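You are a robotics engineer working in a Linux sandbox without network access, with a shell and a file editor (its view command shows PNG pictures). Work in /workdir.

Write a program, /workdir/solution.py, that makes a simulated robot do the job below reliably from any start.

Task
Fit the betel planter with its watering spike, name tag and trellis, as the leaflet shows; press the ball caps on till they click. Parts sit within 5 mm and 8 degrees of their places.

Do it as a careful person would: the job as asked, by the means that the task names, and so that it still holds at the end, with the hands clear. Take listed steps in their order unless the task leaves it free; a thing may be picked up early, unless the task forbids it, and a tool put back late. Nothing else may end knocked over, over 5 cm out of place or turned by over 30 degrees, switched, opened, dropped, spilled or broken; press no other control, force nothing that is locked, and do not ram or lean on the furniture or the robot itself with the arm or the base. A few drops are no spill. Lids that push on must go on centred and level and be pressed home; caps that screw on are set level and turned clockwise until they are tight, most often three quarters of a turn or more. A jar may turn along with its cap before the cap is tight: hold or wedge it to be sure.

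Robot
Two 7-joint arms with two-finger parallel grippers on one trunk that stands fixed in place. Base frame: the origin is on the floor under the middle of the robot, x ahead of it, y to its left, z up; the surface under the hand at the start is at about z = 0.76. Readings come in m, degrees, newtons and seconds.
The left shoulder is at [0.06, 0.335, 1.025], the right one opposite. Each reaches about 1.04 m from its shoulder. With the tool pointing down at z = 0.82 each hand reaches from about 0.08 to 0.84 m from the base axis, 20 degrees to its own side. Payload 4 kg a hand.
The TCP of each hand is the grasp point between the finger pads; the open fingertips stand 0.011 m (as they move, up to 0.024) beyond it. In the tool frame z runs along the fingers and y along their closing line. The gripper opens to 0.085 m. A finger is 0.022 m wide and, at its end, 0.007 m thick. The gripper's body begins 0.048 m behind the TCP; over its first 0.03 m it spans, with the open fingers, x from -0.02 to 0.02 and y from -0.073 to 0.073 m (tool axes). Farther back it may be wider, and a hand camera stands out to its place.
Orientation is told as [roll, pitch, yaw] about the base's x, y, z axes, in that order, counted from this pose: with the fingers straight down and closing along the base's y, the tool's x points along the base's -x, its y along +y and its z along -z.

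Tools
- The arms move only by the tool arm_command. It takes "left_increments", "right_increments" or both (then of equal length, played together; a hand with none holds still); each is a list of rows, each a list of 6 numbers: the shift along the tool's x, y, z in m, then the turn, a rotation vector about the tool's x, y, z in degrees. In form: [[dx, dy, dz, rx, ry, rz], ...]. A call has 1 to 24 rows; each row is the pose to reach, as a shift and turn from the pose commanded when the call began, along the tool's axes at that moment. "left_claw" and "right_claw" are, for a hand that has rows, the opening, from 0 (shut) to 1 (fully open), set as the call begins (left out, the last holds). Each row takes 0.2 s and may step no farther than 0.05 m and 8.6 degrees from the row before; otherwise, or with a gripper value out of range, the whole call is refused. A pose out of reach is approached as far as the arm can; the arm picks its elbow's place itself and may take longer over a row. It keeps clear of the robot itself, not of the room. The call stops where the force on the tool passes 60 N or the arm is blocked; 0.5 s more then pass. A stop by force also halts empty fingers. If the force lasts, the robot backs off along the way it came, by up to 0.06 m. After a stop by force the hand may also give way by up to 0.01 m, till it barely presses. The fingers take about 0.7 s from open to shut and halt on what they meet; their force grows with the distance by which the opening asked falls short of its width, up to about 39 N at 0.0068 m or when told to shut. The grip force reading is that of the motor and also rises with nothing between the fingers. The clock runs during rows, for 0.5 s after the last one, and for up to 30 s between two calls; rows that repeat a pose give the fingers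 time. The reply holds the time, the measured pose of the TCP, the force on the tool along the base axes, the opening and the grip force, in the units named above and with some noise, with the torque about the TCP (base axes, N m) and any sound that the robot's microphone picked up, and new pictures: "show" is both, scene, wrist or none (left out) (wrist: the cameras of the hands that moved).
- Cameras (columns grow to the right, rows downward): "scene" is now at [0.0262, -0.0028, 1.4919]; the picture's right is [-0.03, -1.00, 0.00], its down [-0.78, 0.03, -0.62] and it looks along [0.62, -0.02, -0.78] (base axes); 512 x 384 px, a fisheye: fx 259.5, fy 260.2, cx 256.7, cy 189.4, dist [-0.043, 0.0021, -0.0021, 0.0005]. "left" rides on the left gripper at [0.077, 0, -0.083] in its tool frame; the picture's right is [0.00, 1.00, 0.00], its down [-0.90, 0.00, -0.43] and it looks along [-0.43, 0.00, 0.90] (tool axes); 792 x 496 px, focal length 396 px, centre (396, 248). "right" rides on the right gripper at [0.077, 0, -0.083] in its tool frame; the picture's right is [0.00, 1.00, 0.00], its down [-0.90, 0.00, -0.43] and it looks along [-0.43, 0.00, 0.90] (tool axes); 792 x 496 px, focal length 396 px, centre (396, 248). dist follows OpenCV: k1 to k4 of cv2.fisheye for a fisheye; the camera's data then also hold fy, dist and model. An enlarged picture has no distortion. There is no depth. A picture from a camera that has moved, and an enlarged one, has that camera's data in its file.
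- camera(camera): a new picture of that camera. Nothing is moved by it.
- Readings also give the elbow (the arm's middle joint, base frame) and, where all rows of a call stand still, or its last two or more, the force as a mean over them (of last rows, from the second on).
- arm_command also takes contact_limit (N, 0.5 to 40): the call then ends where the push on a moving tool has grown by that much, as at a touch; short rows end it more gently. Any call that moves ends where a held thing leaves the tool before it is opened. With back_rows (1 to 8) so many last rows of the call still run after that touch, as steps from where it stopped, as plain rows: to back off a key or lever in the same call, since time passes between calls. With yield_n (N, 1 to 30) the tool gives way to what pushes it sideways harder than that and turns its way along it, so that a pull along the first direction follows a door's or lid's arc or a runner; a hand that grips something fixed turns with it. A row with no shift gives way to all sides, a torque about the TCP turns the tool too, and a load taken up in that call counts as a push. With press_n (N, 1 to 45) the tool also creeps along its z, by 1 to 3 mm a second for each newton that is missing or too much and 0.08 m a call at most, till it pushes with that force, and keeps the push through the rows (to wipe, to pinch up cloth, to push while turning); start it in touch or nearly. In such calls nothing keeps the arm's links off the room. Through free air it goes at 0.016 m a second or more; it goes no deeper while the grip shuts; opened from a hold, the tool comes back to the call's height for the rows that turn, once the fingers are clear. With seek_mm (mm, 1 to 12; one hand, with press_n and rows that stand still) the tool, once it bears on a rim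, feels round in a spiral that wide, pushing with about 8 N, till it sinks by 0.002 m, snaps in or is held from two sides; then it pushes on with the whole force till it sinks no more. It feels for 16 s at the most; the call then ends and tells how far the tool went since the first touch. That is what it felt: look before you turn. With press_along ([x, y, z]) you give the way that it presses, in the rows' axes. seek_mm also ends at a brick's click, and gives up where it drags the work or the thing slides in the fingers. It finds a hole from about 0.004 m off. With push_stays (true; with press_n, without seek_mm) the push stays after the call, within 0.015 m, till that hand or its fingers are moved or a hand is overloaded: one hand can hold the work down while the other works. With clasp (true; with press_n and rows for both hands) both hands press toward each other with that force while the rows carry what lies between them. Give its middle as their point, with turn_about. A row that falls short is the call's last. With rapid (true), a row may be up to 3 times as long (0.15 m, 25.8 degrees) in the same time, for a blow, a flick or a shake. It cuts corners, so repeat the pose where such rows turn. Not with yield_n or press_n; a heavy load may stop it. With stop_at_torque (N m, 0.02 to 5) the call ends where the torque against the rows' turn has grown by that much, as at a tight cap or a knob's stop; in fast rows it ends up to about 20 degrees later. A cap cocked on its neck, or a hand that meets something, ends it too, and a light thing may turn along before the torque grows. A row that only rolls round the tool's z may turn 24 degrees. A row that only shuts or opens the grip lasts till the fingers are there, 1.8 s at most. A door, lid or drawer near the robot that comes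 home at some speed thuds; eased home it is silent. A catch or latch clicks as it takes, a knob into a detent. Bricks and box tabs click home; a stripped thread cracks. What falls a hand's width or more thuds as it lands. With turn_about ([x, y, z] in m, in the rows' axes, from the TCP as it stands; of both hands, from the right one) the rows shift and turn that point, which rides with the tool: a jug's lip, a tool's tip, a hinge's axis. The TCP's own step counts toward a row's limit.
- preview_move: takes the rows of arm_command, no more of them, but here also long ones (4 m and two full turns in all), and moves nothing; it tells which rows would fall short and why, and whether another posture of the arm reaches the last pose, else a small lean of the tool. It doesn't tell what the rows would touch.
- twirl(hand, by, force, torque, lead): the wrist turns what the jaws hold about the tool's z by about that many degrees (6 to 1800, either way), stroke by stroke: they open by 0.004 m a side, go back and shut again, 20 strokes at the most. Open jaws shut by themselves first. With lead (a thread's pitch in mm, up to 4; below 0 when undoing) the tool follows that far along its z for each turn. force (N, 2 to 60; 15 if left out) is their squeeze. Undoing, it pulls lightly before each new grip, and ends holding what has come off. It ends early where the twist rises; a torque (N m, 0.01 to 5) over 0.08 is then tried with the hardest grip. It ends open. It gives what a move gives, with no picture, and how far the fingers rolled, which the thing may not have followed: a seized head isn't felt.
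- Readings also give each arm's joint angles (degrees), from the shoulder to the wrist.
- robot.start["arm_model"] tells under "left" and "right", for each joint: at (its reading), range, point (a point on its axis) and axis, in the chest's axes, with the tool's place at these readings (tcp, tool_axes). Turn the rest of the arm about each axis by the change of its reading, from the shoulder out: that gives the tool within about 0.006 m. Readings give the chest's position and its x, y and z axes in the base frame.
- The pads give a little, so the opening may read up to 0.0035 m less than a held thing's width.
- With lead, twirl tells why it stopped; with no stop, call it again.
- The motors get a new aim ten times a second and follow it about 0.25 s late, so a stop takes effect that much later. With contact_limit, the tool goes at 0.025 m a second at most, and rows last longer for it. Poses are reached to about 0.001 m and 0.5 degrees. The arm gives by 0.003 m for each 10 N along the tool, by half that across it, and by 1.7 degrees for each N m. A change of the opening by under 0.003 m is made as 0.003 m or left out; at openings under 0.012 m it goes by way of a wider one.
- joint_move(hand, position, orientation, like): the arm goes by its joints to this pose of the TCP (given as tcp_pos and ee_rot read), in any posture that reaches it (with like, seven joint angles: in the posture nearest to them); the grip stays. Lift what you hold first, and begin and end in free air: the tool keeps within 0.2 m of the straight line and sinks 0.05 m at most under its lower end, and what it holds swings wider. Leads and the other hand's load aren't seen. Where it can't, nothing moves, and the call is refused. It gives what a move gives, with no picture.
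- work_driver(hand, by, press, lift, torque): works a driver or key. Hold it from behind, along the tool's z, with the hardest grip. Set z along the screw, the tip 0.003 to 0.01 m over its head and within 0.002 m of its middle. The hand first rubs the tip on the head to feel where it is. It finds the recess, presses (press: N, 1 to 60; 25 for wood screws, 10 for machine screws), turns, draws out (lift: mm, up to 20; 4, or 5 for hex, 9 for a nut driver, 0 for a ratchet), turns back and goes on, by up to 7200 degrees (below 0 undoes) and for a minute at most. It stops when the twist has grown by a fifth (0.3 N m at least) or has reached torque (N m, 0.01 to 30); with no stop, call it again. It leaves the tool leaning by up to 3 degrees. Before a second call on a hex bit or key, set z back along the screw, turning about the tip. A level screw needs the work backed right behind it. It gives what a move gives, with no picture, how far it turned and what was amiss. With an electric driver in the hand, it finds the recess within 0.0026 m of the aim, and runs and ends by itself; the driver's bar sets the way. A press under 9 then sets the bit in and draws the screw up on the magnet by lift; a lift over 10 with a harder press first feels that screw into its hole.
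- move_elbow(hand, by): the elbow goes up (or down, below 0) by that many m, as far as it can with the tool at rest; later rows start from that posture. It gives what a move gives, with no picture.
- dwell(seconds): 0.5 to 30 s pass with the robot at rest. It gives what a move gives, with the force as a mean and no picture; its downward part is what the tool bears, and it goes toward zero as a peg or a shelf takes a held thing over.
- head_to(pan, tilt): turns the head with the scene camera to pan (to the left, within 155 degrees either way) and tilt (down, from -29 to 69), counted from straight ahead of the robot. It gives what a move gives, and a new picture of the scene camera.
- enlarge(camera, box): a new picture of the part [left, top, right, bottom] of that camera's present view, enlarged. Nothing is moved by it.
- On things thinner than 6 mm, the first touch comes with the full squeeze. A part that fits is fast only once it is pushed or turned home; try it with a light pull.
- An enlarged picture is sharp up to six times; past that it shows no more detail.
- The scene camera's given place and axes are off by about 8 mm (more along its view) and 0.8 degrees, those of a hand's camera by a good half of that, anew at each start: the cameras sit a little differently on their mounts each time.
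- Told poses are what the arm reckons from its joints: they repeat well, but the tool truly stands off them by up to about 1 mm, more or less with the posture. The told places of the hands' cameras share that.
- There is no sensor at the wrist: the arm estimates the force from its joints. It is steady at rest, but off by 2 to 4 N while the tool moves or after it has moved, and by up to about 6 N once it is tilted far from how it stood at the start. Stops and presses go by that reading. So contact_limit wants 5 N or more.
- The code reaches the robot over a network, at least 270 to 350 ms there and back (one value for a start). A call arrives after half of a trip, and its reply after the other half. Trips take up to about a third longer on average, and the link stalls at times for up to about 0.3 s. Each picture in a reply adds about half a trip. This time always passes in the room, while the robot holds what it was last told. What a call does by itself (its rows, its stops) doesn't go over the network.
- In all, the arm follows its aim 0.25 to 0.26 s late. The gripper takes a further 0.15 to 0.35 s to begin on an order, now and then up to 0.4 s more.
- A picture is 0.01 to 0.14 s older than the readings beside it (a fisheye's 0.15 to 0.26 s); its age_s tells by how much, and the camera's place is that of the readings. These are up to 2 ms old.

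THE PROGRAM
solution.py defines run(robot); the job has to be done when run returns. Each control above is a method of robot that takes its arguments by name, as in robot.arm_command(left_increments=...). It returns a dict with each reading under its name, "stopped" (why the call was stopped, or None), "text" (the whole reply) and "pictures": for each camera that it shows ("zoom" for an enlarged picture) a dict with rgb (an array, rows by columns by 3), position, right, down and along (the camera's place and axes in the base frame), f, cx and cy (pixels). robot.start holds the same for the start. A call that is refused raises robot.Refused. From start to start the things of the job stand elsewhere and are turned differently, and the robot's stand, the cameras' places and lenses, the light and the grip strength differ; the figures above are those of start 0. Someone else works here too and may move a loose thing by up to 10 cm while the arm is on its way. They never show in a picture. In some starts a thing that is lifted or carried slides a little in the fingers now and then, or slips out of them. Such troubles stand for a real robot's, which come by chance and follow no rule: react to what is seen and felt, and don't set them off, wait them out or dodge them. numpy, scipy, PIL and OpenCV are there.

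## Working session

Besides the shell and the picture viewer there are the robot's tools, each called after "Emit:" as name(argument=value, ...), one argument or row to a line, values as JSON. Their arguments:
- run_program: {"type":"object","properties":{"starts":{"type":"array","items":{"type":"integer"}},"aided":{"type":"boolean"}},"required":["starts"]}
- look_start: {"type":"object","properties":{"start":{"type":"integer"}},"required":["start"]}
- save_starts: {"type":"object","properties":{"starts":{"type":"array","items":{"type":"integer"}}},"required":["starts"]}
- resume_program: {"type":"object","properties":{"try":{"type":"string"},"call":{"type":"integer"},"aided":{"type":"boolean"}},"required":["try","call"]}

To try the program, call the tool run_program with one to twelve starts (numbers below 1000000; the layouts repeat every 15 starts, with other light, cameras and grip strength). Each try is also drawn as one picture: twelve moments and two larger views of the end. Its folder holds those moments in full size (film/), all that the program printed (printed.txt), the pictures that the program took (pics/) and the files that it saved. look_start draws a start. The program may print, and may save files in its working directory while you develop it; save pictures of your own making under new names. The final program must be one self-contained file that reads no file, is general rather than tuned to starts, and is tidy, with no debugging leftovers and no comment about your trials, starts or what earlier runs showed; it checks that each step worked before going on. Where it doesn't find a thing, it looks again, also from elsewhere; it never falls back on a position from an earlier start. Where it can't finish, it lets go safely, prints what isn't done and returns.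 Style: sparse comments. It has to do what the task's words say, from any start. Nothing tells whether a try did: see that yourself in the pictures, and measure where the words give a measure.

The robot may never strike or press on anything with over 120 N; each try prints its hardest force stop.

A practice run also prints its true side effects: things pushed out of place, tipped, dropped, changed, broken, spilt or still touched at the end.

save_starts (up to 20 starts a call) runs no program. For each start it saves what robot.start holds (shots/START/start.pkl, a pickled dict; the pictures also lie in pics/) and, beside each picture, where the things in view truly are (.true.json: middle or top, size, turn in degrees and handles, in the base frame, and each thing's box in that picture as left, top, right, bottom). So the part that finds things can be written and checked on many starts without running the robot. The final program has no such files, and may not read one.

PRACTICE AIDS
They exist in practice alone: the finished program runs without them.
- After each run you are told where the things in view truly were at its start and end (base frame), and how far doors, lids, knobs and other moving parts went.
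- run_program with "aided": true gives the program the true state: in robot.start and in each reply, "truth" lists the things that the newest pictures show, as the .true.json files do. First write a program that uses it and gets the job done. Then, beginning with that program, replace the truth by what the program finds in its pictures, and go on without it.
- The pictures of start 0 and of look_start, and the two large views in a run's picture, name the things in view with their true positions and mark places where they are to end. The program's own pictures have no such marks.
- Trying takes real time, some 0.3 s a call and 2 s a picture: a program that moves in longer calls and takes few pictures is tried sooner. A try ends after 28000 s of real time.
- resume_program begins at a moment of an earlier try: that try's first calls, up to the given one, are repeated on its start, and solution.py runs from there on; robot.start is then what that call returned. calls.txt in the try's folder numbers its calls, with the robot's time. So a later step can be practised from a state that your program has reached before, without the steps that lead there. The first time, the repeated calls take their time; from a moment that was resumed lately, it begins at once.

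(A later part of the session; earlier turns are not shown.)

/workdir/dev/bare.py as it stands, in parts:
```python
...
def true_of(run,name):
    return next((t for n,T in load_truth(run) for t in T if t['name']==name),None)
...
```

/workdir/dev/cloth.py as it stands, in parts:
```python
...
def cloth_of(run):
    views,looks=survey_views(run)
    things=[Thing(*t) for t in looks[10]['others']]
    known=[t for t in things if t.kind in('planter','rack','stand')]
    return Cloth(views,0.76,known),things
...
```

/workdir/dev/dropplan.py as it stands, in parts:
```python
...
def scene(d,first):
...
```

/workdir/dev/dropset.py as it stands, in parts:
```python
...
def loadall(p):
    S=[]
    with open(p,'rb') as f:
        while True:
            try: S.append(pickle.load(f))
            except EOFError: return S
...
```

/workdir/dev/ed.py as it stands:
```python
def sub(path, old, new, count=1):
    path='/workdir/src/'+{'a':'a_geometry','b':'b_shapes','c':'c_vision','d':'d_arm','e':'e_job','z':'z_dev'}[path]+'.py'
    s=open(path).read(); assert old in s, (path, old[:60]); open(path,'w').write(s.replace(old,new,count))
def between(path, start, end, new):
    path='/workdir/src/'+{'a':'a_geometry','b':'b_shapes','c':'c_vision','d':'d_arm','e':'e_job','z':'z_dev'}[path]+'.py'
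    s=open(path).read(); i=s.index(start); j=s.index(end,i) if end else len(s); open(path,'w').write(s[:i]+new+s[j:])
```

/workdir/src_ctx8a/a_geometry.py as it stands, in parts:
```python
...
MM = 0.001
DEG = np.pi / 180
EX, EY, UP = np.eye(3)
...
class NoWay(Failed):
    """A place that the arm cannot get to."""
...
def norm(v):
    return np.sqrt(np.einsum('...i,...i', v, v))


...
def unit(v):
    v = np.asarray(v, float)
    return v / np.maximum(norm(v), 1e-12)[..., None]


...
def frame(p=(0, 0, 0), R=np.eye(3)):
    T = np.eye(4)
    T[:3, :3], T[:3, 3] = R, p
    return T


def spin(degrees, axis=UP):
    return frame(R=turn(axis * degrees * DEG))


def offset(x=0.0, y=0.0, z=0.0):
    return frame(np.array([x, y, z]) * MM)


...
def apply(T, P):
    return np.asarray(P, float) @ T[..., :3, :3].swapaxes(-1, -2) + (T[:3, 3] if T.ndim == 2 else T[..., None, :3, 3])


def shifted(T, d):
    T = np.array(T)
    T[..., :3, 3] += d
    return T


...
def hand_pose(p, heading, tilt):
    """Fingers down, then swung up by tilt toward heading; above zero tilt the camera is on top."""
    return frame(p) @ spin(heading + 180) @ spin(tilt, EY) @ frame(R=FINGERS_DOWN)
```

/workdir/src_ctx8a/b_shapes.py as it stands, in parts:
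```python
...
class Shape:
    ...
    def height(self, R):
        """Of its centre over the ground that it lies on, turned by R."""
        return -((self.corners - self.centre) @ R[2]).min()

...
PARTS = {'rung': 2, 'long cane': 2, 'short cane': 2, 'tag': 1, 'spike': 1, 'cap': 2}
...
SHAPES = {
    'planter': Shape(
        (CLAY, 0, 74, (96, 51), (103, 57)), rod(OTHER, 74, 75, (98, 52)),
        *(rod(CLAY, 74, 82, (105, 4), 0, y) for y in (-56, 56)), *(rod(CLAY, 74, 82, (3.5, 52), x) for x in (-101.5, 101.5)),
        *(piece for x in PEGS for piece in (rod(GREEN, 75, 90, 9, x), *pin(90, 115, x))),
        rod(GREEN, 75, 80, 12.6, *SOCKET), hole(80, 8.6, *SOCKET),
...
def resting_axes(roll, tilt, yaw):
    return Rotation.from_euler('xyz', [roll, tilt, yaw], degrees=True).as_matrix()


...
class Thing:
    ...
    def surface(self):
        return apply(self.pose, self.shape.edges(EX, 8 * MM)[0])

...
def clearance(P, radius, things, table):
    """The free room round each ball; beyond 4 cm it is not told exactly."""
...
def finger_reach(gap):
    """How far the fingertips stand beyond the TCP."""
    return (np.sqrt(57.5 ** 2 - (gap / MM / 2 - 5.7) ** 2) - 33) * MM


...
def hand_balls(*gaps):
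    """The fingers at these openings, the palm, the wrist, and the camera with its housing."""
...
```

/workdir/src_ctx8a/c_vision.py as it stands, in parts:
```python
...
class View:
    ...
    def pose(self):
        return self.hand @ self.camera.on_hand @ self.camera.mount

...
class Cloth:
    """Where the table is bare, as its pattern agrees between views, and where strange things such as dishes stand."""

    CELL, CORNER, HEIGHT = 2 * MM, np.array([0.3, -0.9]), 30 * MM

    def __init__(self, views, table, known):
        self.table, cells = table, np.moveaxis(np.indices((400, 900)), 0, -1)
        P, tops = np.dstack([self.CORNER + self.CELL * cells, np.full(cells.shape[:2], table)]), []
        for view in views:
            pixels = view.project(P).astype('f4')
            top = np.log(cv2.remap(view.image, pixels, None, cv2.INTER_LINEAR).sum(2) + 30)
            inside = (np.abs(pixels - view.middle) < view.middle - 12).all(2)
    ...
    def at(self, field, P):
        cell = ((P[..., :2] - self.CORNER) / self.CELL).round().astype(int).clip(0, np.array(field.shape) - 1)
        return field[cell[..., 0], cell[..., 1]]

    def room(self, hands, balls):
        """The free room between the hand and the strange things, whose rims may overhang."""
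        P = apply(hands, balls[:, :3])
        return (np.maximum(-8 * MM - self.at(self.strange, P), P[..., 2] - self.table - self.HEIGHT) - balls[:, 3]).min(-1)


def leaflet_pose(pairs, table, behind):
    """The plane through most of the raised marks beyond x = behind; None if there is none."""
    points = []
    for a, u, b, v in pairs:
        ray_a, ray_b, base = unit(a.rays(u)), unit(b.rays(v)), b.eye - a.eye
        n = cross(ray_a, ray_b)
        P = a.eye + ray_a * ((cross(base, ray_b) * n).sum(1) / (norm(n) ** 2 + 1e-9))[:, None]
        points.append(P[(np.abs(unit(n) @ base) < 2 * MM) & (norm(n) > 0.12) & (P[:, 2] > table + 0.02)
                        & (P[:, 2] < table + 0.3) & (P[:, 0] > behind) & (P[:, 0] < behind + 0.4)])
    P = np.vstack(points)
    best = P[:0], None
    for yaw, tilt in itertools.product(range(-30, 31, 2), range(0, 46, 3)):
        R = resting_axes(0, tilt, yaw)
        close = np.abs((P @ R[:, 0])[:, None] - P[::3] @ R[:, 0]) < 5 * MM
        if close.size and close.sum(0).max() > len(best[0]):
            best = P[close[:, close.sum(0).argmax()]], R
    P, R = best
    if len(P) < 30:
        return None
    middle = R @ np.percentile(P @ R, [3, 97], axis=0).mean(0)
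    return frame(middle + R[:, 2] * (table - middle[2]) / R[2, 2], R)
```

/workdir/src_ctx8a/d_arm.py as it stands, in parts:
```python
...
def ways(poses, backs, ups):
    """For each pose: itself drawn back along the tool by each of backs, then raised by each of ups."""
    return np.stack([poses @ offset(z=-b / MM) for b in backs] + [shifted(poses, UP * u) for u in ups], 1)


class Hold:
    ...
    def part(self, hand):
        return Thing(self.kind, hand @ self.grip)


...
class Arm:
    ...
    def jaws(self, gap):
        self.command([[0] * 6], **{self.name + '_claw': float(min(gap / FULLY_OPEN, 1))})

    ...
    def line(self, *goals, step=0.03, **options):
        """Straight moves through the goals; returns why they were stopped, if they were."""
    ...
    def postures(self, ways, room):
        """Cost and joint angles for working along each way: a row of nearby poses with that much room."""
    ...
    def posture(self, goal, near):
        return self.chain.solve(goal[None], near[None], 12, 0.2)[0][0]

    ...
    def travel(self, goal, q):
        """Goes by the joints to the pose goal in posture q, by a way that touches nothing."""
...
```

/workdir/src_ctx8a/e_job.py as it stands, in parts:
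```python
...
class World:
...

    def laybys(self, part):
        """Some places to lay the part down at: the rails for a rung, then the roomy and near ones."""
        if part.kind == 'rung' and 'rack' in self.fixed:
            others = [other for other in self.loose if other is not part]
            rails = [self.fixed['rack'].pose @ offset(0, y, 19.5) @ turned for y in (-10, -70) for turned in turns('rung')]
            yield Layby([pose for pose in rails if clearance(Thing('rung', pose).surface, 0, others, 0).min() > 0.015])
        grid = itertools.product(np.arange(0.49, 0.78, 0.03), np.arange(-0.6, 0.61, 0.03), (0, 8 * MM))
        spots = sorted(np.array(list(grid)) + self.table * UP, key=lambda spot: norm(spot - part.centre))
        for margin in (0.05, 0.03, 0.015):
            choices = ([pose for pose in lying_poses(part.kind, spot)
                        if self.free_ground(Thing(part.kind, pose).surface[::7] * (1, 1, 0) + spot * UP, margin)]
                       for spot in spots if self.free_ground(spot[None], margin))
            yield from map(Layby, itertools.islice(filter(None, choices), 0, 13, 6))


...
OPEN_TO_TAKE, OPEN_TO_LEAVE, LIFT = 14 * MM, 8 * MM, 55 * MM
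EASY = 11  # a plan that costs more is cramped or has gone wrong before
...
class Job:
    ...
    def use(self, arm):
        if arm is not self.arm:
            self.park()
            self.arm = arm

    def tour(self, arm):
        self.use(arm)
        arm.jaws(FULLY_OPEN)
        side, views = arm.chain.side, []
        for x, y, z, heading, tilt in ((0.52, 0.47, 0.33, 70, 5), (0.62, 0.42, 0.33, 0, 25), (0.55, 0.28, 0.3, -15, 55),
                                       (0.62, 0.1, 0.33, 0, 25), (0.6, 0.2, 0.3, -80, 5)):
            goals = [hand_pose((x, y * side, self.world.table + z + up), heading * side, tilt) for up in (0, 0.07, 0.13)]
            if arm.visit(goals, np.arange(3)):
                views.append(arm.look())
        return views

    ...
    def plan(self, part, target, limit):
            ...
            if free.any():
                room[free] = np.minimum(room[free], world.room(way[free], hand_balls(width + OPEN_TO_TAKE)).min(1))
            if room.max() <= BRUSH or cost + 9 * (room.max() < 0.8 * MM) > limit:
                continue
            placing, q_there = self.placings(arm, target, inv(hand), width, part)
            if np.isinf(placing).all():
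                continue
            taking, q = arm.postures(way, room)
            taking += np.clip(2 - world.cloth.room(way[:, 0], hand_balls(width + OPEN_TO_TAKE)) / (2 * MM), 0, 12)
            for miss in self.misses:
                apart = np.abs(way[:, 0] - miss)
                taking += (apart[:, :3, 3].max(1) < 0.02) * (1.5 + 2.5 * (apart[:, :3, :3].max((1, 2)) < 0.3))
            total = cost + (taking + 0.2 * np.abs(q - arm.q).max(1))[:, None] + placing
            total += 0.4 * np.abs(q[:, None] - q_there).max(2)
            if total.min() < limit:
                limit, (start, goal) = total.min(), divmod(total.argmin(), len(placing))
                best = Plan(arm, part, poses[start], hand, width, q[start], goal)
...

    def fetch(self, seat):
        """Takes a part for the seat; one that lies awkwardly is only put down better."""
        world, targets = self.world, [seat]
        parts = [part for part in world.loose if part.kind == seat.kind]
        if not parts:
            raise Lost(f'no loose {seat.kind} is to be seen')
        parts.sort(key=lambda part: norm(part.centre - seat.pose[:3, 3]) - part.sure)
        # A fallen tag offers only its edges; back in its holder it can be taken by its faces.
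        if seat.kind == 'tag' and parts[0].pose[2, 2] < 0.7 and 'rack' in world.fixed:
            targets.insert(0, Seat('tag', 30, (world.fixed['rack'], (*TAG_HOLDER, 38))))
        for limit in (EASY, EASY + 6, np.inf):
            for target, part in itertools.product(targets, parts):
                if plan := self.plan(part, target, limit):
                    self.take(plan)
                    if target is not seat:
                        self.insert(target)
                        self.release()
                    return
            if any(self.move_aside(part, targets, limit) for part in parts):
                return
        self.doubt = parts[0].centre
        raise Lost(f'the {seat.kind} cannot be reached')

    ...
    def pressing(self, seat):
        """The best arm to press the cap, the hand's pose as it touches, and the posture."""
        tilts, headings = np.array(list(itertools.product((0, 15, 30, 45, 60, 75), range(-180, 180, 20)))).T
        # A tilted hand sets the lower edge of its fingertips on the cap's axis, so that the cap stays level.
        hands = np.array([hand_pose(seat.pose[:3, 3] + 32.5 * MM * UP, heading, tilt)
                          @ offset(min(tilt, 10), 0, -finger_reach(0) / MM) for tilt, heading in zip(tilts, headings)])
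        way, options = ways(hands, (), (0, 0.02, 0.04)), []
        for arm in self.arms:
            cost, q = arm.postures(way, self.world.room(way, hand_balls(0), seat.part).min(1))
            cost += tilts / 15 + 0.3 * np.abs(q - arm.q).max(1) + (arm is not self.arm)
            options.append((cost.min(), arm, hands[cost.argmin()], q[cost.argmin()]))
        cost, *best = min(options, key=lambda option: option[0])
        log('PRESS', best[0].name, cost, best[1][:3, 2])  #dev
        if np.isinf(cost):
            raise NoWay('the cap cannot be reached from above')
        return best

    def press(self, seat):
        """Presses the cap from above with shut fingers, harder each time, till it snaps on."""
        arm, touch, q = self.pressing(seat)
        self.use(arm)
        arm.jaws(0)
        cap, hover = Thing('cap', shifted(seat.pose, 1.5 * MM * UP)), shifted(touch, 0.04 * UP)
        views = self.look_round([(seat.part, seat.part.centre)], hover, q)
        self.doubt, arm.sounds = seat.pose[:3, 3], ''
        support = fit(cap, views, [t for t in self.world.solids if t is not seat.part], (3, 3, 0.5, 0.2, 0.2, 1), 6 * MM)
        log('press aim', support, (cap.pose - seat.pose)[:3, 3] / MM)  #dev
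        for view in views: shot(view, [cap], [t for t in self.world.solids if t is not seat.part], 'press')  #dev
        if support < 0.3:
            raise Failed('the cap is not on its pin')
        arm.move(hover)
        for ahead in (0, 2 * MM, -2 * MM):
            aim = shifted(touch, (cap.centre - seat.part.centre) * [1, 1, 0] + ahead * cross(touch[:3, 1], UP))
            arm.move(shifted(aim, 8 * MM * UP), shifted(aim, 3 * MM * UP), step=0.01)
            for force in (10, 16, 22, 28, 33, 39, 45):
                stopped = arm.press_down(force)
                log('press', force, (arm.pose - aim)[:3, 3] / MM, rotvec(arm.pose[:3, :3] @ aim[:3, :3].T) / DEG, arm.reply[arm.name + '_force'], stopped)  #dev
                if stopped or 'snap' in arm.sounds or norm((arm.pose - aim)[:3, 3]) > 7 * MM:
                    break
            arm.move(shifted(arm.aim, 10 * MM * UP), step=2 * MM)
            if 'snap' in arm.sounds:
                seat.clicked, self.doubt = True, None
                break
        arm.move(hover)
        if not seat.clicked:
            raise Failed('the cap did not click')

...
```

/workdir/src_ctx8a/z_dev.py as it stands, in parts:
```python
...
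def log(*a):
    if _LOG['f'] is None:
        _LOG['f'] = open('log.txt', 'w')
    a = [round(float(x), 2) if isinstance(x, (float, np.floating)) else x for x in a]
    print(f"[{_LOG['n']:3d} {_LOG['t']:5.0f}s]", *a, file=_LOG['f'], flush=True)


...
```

View /tmp/s.png

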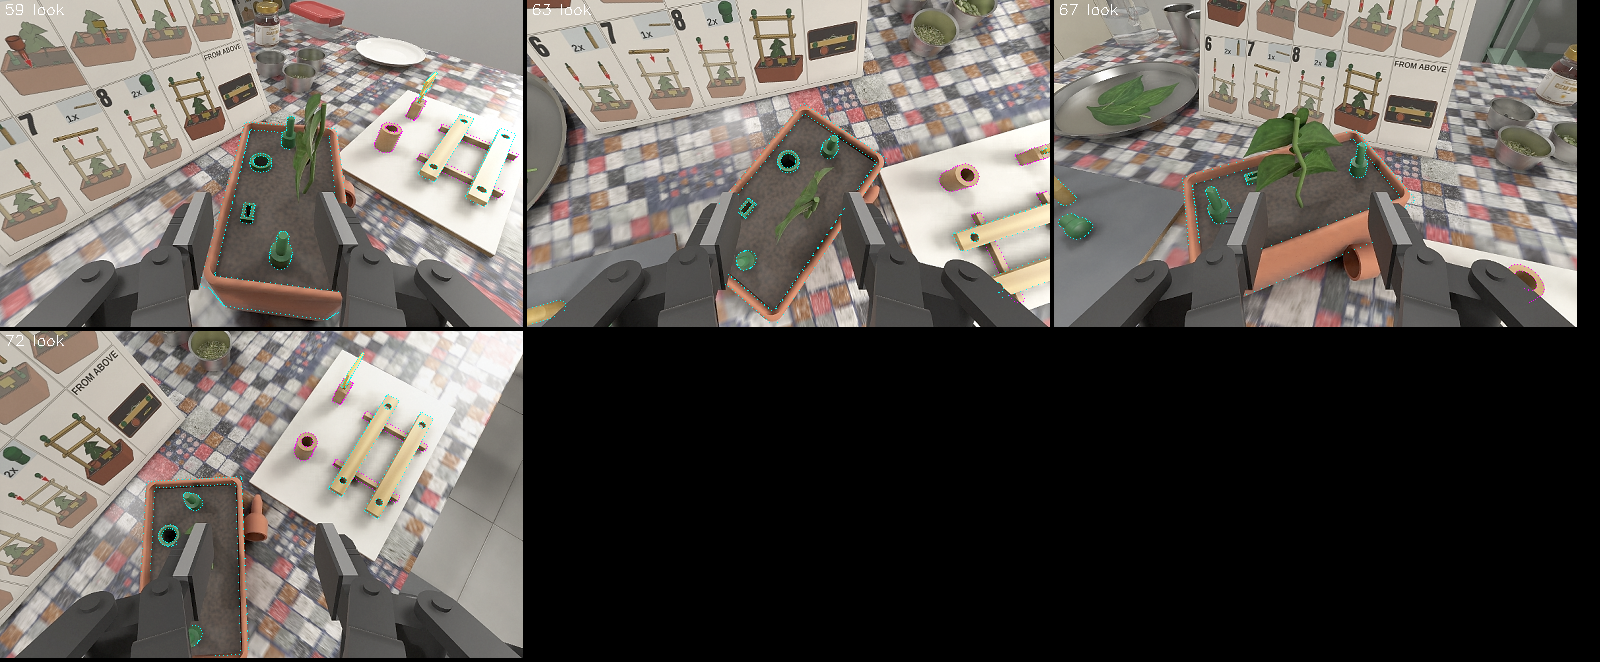

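```bash
cd /workdir && cat > /tmp/e.py <<'EOF'
exec(open('dev/ed.py').read())
between('c', """    def room(self, hands, balls):
        \"\"\"The free room between the hand""", "\n\ndef leaflet_pose", """    def risk(self, hands, balls):
        \"\"\"A cost for each pose of the hand that comes near a strange thing, whose rim may overhang.\"\"\"
        P = apply(hands, balls[:, :3])
        room = np.maximum(-self.at(self.strange, P) - self.RIM, P[..., 2] - self.table - self.HEIGHT) - balls[:, 3]
        return np.clip(2 - room.min(-1) / (2 * MM), 0, 12)
""")
sub('c', "CELL, CORNER, HEIGHT = 2 * MM, np.array([0.3, -0.9]), 30 * MM", "CELL, CORNER, HEIGHT, RIM = 2 * MM, np.array([0.3, -0.9]), 30 * MM, 8 * MM")
sub('e', "taking += np.clip(2 - world.cloth.room(way[:, 0], hand_balls(width + OPEN_TO_TAKE)) / (2 * MM), 0, 12)",
    "taking += world.cloth.risk(way[:, 0], hand_balls(width + OPEN_TO_TAKE))")
sub('e', """    def laybys(self, part):""", """    def freeing_push(self, part, heading):
        \"\"\"The shift, roughly toward heading, that wins a part on the table most room round it; None if it wins little.\"\"\"
        pushes = np.array([length * spin(heading + swerve)[:3, 0] for length in (0.05, 0.08) for swerve in (0, 25, -25)])
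        P = part.surface + (pushes[:, None] * np.linspace(0, 1, 6)[:, None])[:, :, None]
        room = clearance(P, 0, [thing for thing in self.things if thing is not part], 0)
        room = np.minimum(room, self.cloth.at(self.cloth.bare, P) - Cloth.RIM).min(2).clip(max=0.03)
        gain = (room[:, -1] - room[:, 0]) * (room.min(1) > room[:, 0] - 2 * MM)
        return pushes[gain.argmax()] if gain.max() > 0.01 and P[..., 2].min() < self.table + 4 * MM else None

    def laybys(self, part):""")
sub('e', """    def tour(self, arm):""", """    def best_arm(self, ways, room, penalty):
        \"\"\"The arm, the way and the posture that cost least; None if neither arm can work along any of the ways.\"\"\"
        options = []
        for arm in self.arms:
            cost, q = arm.postures(ways, room)
            cost += penalty + 0.3 * np.abs(q - arm.q).max(1) + (arm is not self.arm)
            options.append((cost.min(), arm, ways[cost.argmin()], q[cost.argmin()]))
        cost, *best = min(options, key=lambda option: option[0])
        log('BEST', best[0].name, cost, best[1][0, :3, 2])  #dev
        self.cost = cost  #dev
        return best if np.isfinite(cost) else None

    def tour(self, arm):""")
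between('e', """        way, options = ways(hands, (), (0, 0.02, 0.04)), []""", "\n    def press(self", """        way = ways(hands, (), (0, 0.02, 0.04))
        best = self.best_arm(way, self.world.room(way, hand_balls(0), seat.part).min(1), tilts / 15)
        if not best:
            raise NoWay('the cap cannot be reached from above')
        return best
""")
sub('e', """The best arm to press the cap, the hand's pose as it touches, and the posture.""", """The best arm to press the cap, the hand's poses from the touch up, and the posture.""")
sub('e', "arm, touch, q = self.pressing(seat)", "arm, (touch, *_, hover), q = self.pressing(seat)")
sub('e', "cap, hover = Thing('cap', shifted(seat.pose, 1.5 * MM * UP)), shifted(touch, 0.04 * UP)", "cap = Thing('cap', shifted(seat.pose, 1.5 * MM * UP))")
sub('e', """    def fetch(self, seat):""", """    def shoves(self, part, heading, push):
        \"\"\"Ways for the shut fingers: down behind the part, up to it, on by push and away; their room and their cost.\"\"\"
        world, P, balls = self.world, part.surface, hand_balls(0)
        along, aside = spin(heading)[:3, :2].T
        rear = P[P @ along < (P @ along).min() + 3 * MM].mean(0)
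        hands = np.array([frame(rear + beside * MM * aside) @ spin(lean, spin(heading + toward)[:3, 0])
                          @ hand_pose((0, 0, 0), heading + turned, 0) @ offset(z=-finger_reach(0) / MM)
                          for beside, lean, toward, turned in itertools.product(
                              (0, -7, 7), (10, 22, 35), range(0, 360, 45), range(0, 360, 90))])
        low = (apply(hands, balls[:, :3])[..., 2] - balls[:, 3]).min(1)
        hands = shifted(hands, np.outer(world.table + 1.5 * MM - low, UP))
        down = ways(shifted(hands, -0.025 * along), (0.08, 0.05, 0.02, 0), ())
        way = np.concatenate([down, np.stack([hands, shifted(hands, push / 2)], 1), ways(shifted(hands, push), (0, 0.06), ())], 1)
        B = apply(way, balls[:, :3])
        to_part = clearance(B, balls[:, 3], [part], 0).min(2)
        room = clearance(B, balls[:, 3], [thing for thing in world.things if thing is not part], 0).min((1, 2))
        room[(to_part[:, :4].min(1) < 3 * MM) | (to_part[:, 4] > -1.5 * MM)] = -1
        return way, room, world.cloth.risk(way, balls).max(1) + to_part[:, 4].clip(-0.01) / (3 * MM) + 5 * hands[:, 2, 2]

    def shoving(self, part):
        \"\"\"The best arm to push the part into the open by an end or a side, its way and its posture; or None.\"\"\"
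        x, y = np.linalg.svd(np.cov(part.surface[:, :2].T))[2][0]
        options = [self.shoves(part, heading, push) for heading in np.arctan2(y, x) / DEG + np.arange(0, 360, 90)
                   if (push := self.world.freeing_push(part, heading)) is not None]
        return self.best_arm(*map(np.concatenate, zip(*options))) if options else None

    def shove(self, part):
        \"\"\"Frees a part that lies too close to something for a finger to get between; False if there is no way to.\"\"\"
        if not (best := self.shoving(part)):
            return False
        arm, (above, _, _, behind, touch, _, end, _), q = best
        log('SHOVE', part.kind, part.centre, behind[:3, 3], end[:3, 3], end[:3, 2])  #dev
        self.use(arm)
        arm.jaws(0)
        arm.travel(above, q)
        self.world.loose.remove(part)
        self.doubt = part.centre + (end - touch)[:3, 3] / 2
        stopped = arm.line(behind, step=5 * MM, contact_limit=8) or arm.line(touch, end, step=4 * MM, contact_limit=8)
        arm.line(*[behind] * bool(stopped), arm.aim @ offset(z=-60), step=0.012)
        return True

    def fetch(self, seat):""")
sub('e', """        for limit in (EASY, EASY + 6, np.inf):
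""", """        for limit in (EASY, EASY + 6, np.inf):
            if np.isinf(limit) and any(map(self.shove, parts)):
                return
""")
sub('e', """        stopped = arm.line(behind, step=5 * MM, contact_limit=8) or arm.line(touch, end, step=4 * MM, contact_limit=8)
        arm.line(*[behind] * bool(stopped), arm.aim @ offset(z=-60), step=0.012)
""", """        if not arm.line(behind, step=5 * MM, contact_limit=8):
            arm.line(touch, end, step=4 * MM, contact_limit=8)
        arm.line(arm.aim @ offset(z=-60), step=0.012)
""")
EOF
python /tmp/e.py; cat > dev/hemmed.py <<'EOF'
exec(open('/workdir/dev/thali.py').read().split("\ndef one(")[0])
CL={}
def one(run,kind,what,rng):
    d=next(x for x in loadall(run+'/drops.pkl')); d=dict(d,run=run,kind=kind)
    cloth,things=CL[run]
    d['before']=[(t.kind,t.pose) for t in things]+[(k,p) for k,p in d['before'] if k in('leaflet','clutter')]
    job,seat=scene(d,d['before']); w=job.world; w.cloth=cloth
    th=Thing('thali',frame((*true_of(run,'steel thali')['centre'][:2],0.76))); pl=w.fixed['planter']; ob=th if what=='thali' else pl
    for _ in range(300):
        if what=='thali': a=rng.uniform(170,250); base=th.pose[:3,3]
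        else:
            k=rng.choice([0,90,180,270],p=[.15,.35,.15,.35]); a=np.arctan2(pl.pose[1,0],pl.pose[0,0])/DEG+k; base=pl.pose[:3,3]+spin(a)[:3,1]*rng.uniform(-1,1)*(.06 if k%180 else .03)
        out=spin(a)[:3,0]; yaw=a+90+rng.choice([0,180])+rng.normal(0,4); sh=SHAPES[kind]
        R={'tag':resting_axes(90,0,yaw+90),'rung':resting_axes(0,0,yaw)}.get(kind,resting_axes(0,{'cap':96,'spike':73}.get(kind,90),yaw))
        for r in np.arange(0.06,0.25,0.001):
            p=Thing(kind,frame(base*(1,1,0)+UP*.76+out*r+UP*sh.height(R),R)@frame(-sh.centre))
            if clearance(p.surface,0,[ob],0).min()>0.0005: break
        if clearance(p.surface,0,w.things,0).min()>0: break
    else: return 'no pose'
    w.loose=[q for q in w.loose if q.kind!=kind]+[p]
    b=job.shoving(p)
    if not b:
        x,y=np.linalg.svd(np.cov(p.surface[:,:2].T))[2][0]
        return f'NONE at {p.centre} out {a%360:.0f} pushes '+str([w.freeing_push(p,h) is not None for h in np.arctan2(y,x)/DEG+np.arange(0,360,90)])
    arm,way,q=b; B=hand_balls(0); push=(way[6]-way[4])[:3,3]
    return f"{arm.name[0]} c{job.cost:.1f} lean {np.arccos(-way[0,2,2])/DEG:.0f} true room {clearance(apply(way,B[:,:3]),B[:,3],[ob],0).min()/MM:.1f} push out {push@out/MM:.0f} len {norm(push)/MM:.0f} end {(unit(push)@p.pose[:3,2]):.1f}"
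if __name__=='__main__':
    for run in sys.argv[1:]:
        CL[run]=cloth_of(run); rng=np.random.default_rng(int(run[-2:]))
        for kind,what in [(k,'planter') for k in PARTS]+[('short cane','thali'),('long cane','thali')]:
            t0=time.time(); r=one(run,kind,what,rng); print(run[-2:],kind.ljust(10),what[:2],r,f'{time.time()-t0:.0f}s',flush=True)
EOF
(timeout 560 python dev/hemmed.py runs/026_start6[0-2] > /tmp/a.txt 2>&1 &  timeout 560 python dev/hemmed.py runs/026_start6[5-7] > /tmp/b.txt 2>&1; wait); cat /tmp/a.txt /tmp/b.txt | tail -50
```

```text
60 rung       pl r c-4.2 lean 22 true room 2.6 push out 25 len 50 end 0.0 1s
60 long cane  pl r c-6.2 lean 22 true room 14.9 push out 17 len 50 end 0.9 3s
60 short cane pl r c-5.9 lean 35 true room 5.8 push out 36 len 80 end 0.9 4s
60 tag        pl NONE at [ 0.68 -0.16  0.76] out 299 pushes [False, False, True, False] 1s
60 spike      pl r c-5.9 lean 22 true room 10.7 push out 19 len 50 end 0.9 2s
60 cap        pl NONE at [ 0.69 -0.06  0.77] out 29 pushes [True, False, True, True] 3s
60 short cane th l c-5.9 lean 10 true room -1.0 push out 25 len 50 end 0.9 1s
60 long cane  th NONE at [0.82 0.23 0.77] out 250 pushes [True, False, False, False] 0s
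61 rung       pl r c-6.4 lean 22 true room 17.2 push out 28 len 80 end 0.0 1s
61 long cane  pl r c-7.3 lean 22 true room 6.5 push out 25 len 80 end 0.9 1s
61 short cane pl l c-2.8 lean 35 true room 10.1 push out 19 len 50 end -0.9 4s
61 tag        pl NONE at [ 0.74 -0.04  0.76] out 314 pushes [True, True, False, False] 1s
61 spike      pl r c-7.2 lean 22 true room 8.6 push out 38 len 80 end -0.9 3s
61 cap        pl r c-6.5 lean 35 true room 8.6 push out 37 len 80 end 0.9 3s
61 short cane th l c5.3 lean 22 true room -13.5 push out 43 len 50 end -0.4 1s
61 long cane  th l c-6.4 lean 10 true room 8.2 push out 30 len 80 end 0.9 2s
62 rung       pl NONE at [0.65 0.24 0.76] out 112 pushes [False, False, False, False] 0s
62 long cane  pl NONE at [0.67 0.07 0.77] out 202 pushes [True, True, False, False] 2s
62 short cane pl r c-5.8 lean 22 true room 12.6 push out 28 len 80 end -0.9 4s
62 tag        pl NONE at [0.74 0.03 0.76] out 292 pushes [False, False, True, False] 1s
62 spike      pl r c-5.1 lean 22 true room 4.7 push out 20 len 50 end 0.9 1s
62 cap        pl r c-6.3 lean 35 true room 8.0 push out 36 len 80 end 0.9 3s
62 short cane th NONE at [0.84 0.52 0.77] out 196 pushes [True, True, True, False] 1s
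62 long cane  th l c-0.8 lean 35 true room 10.6 push out 32 len 80 end -0.9 1s
65 rung       pl NONE at [0.76 0.06 0.76] out 304 pushes [False, False, False, False] 0s
65 long cane  pl NONE at [0.81 0.15 0.77] out 34 pushes [True, False, False, False] 1s
65 short cane pl NONE at [0.78 0.19 0.77] out 34 pushes [True, False, False, True] 2s
65 tag        pl r c-4.3 lean 35 true room 8.0 push out 28 len 80 end -0.9 3s
65 spike      pl r c-4.1 lean 35 true room 10.8 push out 31 len 80 end -0.9 2s
65 cap        pl NONE at [0.71 0.03 0.77] out 304 pushes [False, True, True, False] 2s
65 short cane th l c-6.3 lean 22 true room -4.2 push out 22 len 50 end 0.9 2s
65 long cane  th l c-6.4 lean 22 true room 15.5 push out 25 len 80 end 0.9 2s
66 rung       pl r c-3.5 lean 22 true room 21.4 push out 28 len 80 end 0.0 1s
66 long cane  pl r c-6.3 lean 10 true room 6.4 push out 20 len 50 end 0.9 1s
66 short cane pl l c-5.4 lean 22 true room 6.3 push out 35 len 80 end 0.9 3s
66 tag        pl NONE at [0.78 0.14 0.76] out 344 pushes [False, False, True, False] 1s
66 spike      pl l c-5.4 lean 22 true room 8.5 push out 17 len 50 end 0.9 3s
66 cap        pl l c-6.3 lean 22 true room 8.5 push out 34 len 80 end 0.9 3s
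66 short cane th l c5.4 lean 22 true room -13.8 push out 70 len 80 end -0.4 1s
66 long cane  th NONE at [0.86 0.44 0.77] out 245 pushes [True, False, False, False] 0s
67 rung       pl NONE at [ 0.61 -0.02  0.76] out 311 pushes [False, False, True, False] 1s
67 long cane  pl l c-5.4 lean 22 true room 10.7 push out 23 len 50 end 0.9 2s
67 short cane pl r c-5.9 lean 22 true room 5.6 push out 37 len 80 end 0.9 2s
67 tag        pl r c-4.0 lean 22 true room 3.9 push out 17 len 50 end 0.9 1s
67 spike      pl r c-7.5 lean 10 true room 12.1 push out 34 len 80 end -0.9 3s
67 cap        pl r c-6.6 lean 22 true room 8.5 push out 15 len 50 end -0.9 3s
67 short cane th l c1.9 lean 22 true room -5.7 push out 22 len 50 end -0.9 1s
67 long cane  th NONE at [0.74 0.45 0.77] out 184 pushes [False, False, False, False] 0s
```

```bash
cd /workdir && ls && wc -l src/*.py && cat dev/build.py && diff -r src src_ctx8a | head -300
```

```text
dev
pics
runs
shots
solution.py
src
src_ctx5
src_ctx7a
src_ctx7b
src_ctx8a
start0
   96 src/a_geometry.py
  235 src/b_shapes.py
  344 src/c_vision.py
  267 src/d_arm.py
  816 src/e_job.py
   57 src/z_dev.py
 1815 total
import glob,sys,re
final=len(sys.argv)>1
src=''.join(open(f).read() for f in sorted(glob.glob('/workdir/src/[a-y]_*.py' if final else '/workdir/src/*.py')))
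if final: src=''.join(l for l in src.splitlines(True) if not l.rstrip().endswith('#dev'))
compile(src,'solution.py','exec')
open('/workdir/solution.py','w').write(src); print(len(src.splitlines()),'lines')
diff -r src/c_vision.py src_ctx8a/c_vision.py
288c288
<     CELL, CORNER, HEIGHT, RIM = 2 * MM, np.array([0.3, -0.9]), 30 * MM, 8 * MM
---
>     CELL, CORNER, HEIGHT = 2 * MM, np.array([0.3, -0.9]), 30 * MM
315,316c315,316
<     def risk(self, hands, balls):
<         """A cost for each pose of the hand that comes near a strange thing, whose rim may overhang."""
---
>     def room(self, hands, balls):
>         """The free room between the hand and the strange things, whose rims may overhang."""
318,319c318
<         room = np.maximum(-self.at(self.strange, P) - self.RIM, P[..., 2] - self.table - self.HEIGHT) - balls[:, 3]
<         return np.clip(2 - room.min(-1) / (2 * MM), 0, 12)
---
>         return (np.maximum(-8 * MM - self.at(self.strange, P), P[..., 2] - self.table - self.HEIGHT) - balls[:, 3]).min(-1)
diff -r src/e_job.py src_ctx8a/e_job.py
101,109d100
<     def freeing_push(self, part, heading):
<         """The shift, roughly toward heading, that wins a part on the table most room round it; None if it wins little."""
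<         pushes = np.array([length * spin(heading + swerve)[:3, 0] for length in (0.05, 0.08) for swerve in (0, 25, -25)])
<         P = part.surface + (pushes[:, None] * np.linspace(0, 1, 6)[:, None])[:, :, None]
<         room = clearance(P, 0, [thing for thing in self.things if thing is not part], 0)
<         room = np.minimum(room, self.cloth.at(self.cloth.bare, P) - Cloth.RIM).min(2).clip(max=0.03)
<         gain = (room[:, -1] - room[:, 0]) * (room.min(1) > room[:, 0] - 2 * MM)
<         return pushes[gain.argmax()] if gain.max() > 0.01 and P[..., 2].min() < self.table + 4 * MM else None
< 
245,256d235
<     def best_arm(self, ways, room, penalty):
<         """The arm, the way and the posture that cost least; None if neither arm can work along any of the ways."""
<         options = []
<         for arm in self.arms:
<             cost, q = arm.postures(ways, room)
<             cost += penalty + 0.3 * np.abs(q - arm.q).max(1) + (arm is not self.arm)
<             options.append((cost.min(), arm, ways[cost.argmin()], q[cost.argmin()]))
<         cost, *best = min(options, key=lambda option: option[0])
<         log('BEST', best[0].name, cost, best[1][0, :3, 2])  #dev
<         self.cost = cost  #dev
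<         return best if np.isfinite(cost) else None
< 
431c410
<             taking += world.cloth.risk(way[:, 0], hand_balls(width + OPEN_TO_TAKE))
---
>             taking += np.clip(2 - world.cloth.room(way[:, 0], hand_balls(width + OPEN_TO_TAKE)) / (2 * MM), 0, 12)
512,553d490
<     def shoves(self, part, heading, push):
<         """Ways for the shut fingers: down behind the part, up to it, on by push and away; their room and their cost."""
<         world, P, balls = self.world, part.surface, hand_balls(0)
<         along, aside = spin(heading)[:3, :2].T
<         rear = P[P @ along < (P @ along).min() + 3 * MM].mean(0)
<         hands = np.array([frame(rear + beside * MM * aside) @ spin(lean, spin(heading + toward)[:3, 0])
<                           @ hand_pose((0, 0, 0), heading + turned, 0) @ offset(z=-finger_reach(0) / MM)
<                           for beside, lean, toward, turned in itertools.product(
<                               (0, -7, 7), (10, 22, 35), range(0, 360, 45), range(0, 360, 90))])
<         low = (apply(hands, balls[:, :3])[..., 2] - balls[:, 3]).min(1)
<         hands = shifted(hands, np.outer(world.table + 1.5 * MM - low, UP))
<         down = ways(shifted(hands, -0.025 * along), (0.08, 0.05, 0.02, 0), ())
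<         way = np.concatenate([down, np.stack([hands, shifted(hands, push / 2)], 1), ways(shifted(hands, push), (0, 0.06), ())], 1)
<         B = apply(way, balls[:, :3])
<         to_part = clearance(B, balls[:, 3], [part], 0).min(2)
<         room = clearance(B, balls[:, 3], [thing for thing in world.things if thing is not part], 0).min((1, 2))
<         room[(to_part[:, :4].min(1) < 3 * MM) | (to_part[:, 4] > -1.5 * MM)] = -1
<         return way, room, world.cloth.risk(way, balls).max(1) + to_part[:, 4].clip(-0.01) / (3 * MM) + 5 * hands[:, 2, 2]
< 
<     def shoving(self, part):
<         """The best arm to push the part into the open by an end or a side, its way and its posture; or None."""
<         x, y = np.linalg.svd(np.cov(part.surface[:, :2].T))[2][0]
<         options = [self.shoves(part, heading, push) for heading in np.arctan2(y, x) / DEG + np.arange(0, 360, 90)
<                    if (push := self.world.freeing_push(part, heading)) is not None]
<         return self.best_arm(*map(np.concatenate, zip(*options))) if options else None
< 
<     def shove(self, part):
<         """Frees a part that lies too close to something for a finger to get between; False if there is no way to."""
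<         if not (best := self.shoving(part)):
<             return False
<         arm, (above, _, _, behind, touch, _, end, _), q = best
<         log('SHOVE', part.kind, part.centre, behind[:3, 3], end[:3, 3], end[:3, 2])  #dev
<         self.use(arm)
<         arm.jaws(0)
<         arm.travel(above, q)
<         self.world.loose.remove(part)
<         self.doubt = part.centre + (end - touch)[:3, 3] / 2
<         if not arm.line(behind, step=5 * MM, contact_limit=8):
<             arm.line(touch, end, step=4 * MM, contact_limit=8)
<         arm.line(arm.aim @ offset(z=-60), step=0.012)
<         return True
< 
565,566d501
<             if np.isinf(limit) and any(map(self.shove, parts)):
<                 return
687c622
<         """The best arm to press the cap, the hand's poses from the touch up, and the posture."""
---
>         """The best arm to press the cap, the hand's pose as it touches, and the posture."""
692,694c627,634
<         way = ways(hands, (), (0, 0.02, 0.04))
<         best = self.best_arm(way, self.world.room(way, hand_balls(0), seat.part).min(1), tilts / 15)
<         if not best:
---
>         way, options = ways(hands, (), (0, 0.02, 0.04)), []
>         for arm in self.arms:
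>             cost, q = arm.postures(way, self.world.room(way, hand_balls(0), seat.part).min(1))
>             cost += tilts / 15 + 0.3 * np.abs(q - arm.q).max(1) + (arm is not self.arm)
>             options.append((cost.min(), arm, hands[cost.argmin()], q[cost.argmin()]))
>         cost, *best = min(options, key=lambda option: option[0])
>         log('PRESS', best[0].name, cost, best[1][:3, 2])  #dev
>         if np.isinf(cost):
700c640
<         arm, (touch, *_, hover), q = self.pressing(seat)
---
>         arm, touch, q = self.pressing(seat)
703c643
<         cap = Thing('cap', shifted(seat.pose, 1.5 * MM * UP))
---
>         cap, hover = Thing('cap', shifted(seat.pose, 1.5 * MM * UP)), shifted(touch, 0.04 * UP)
```

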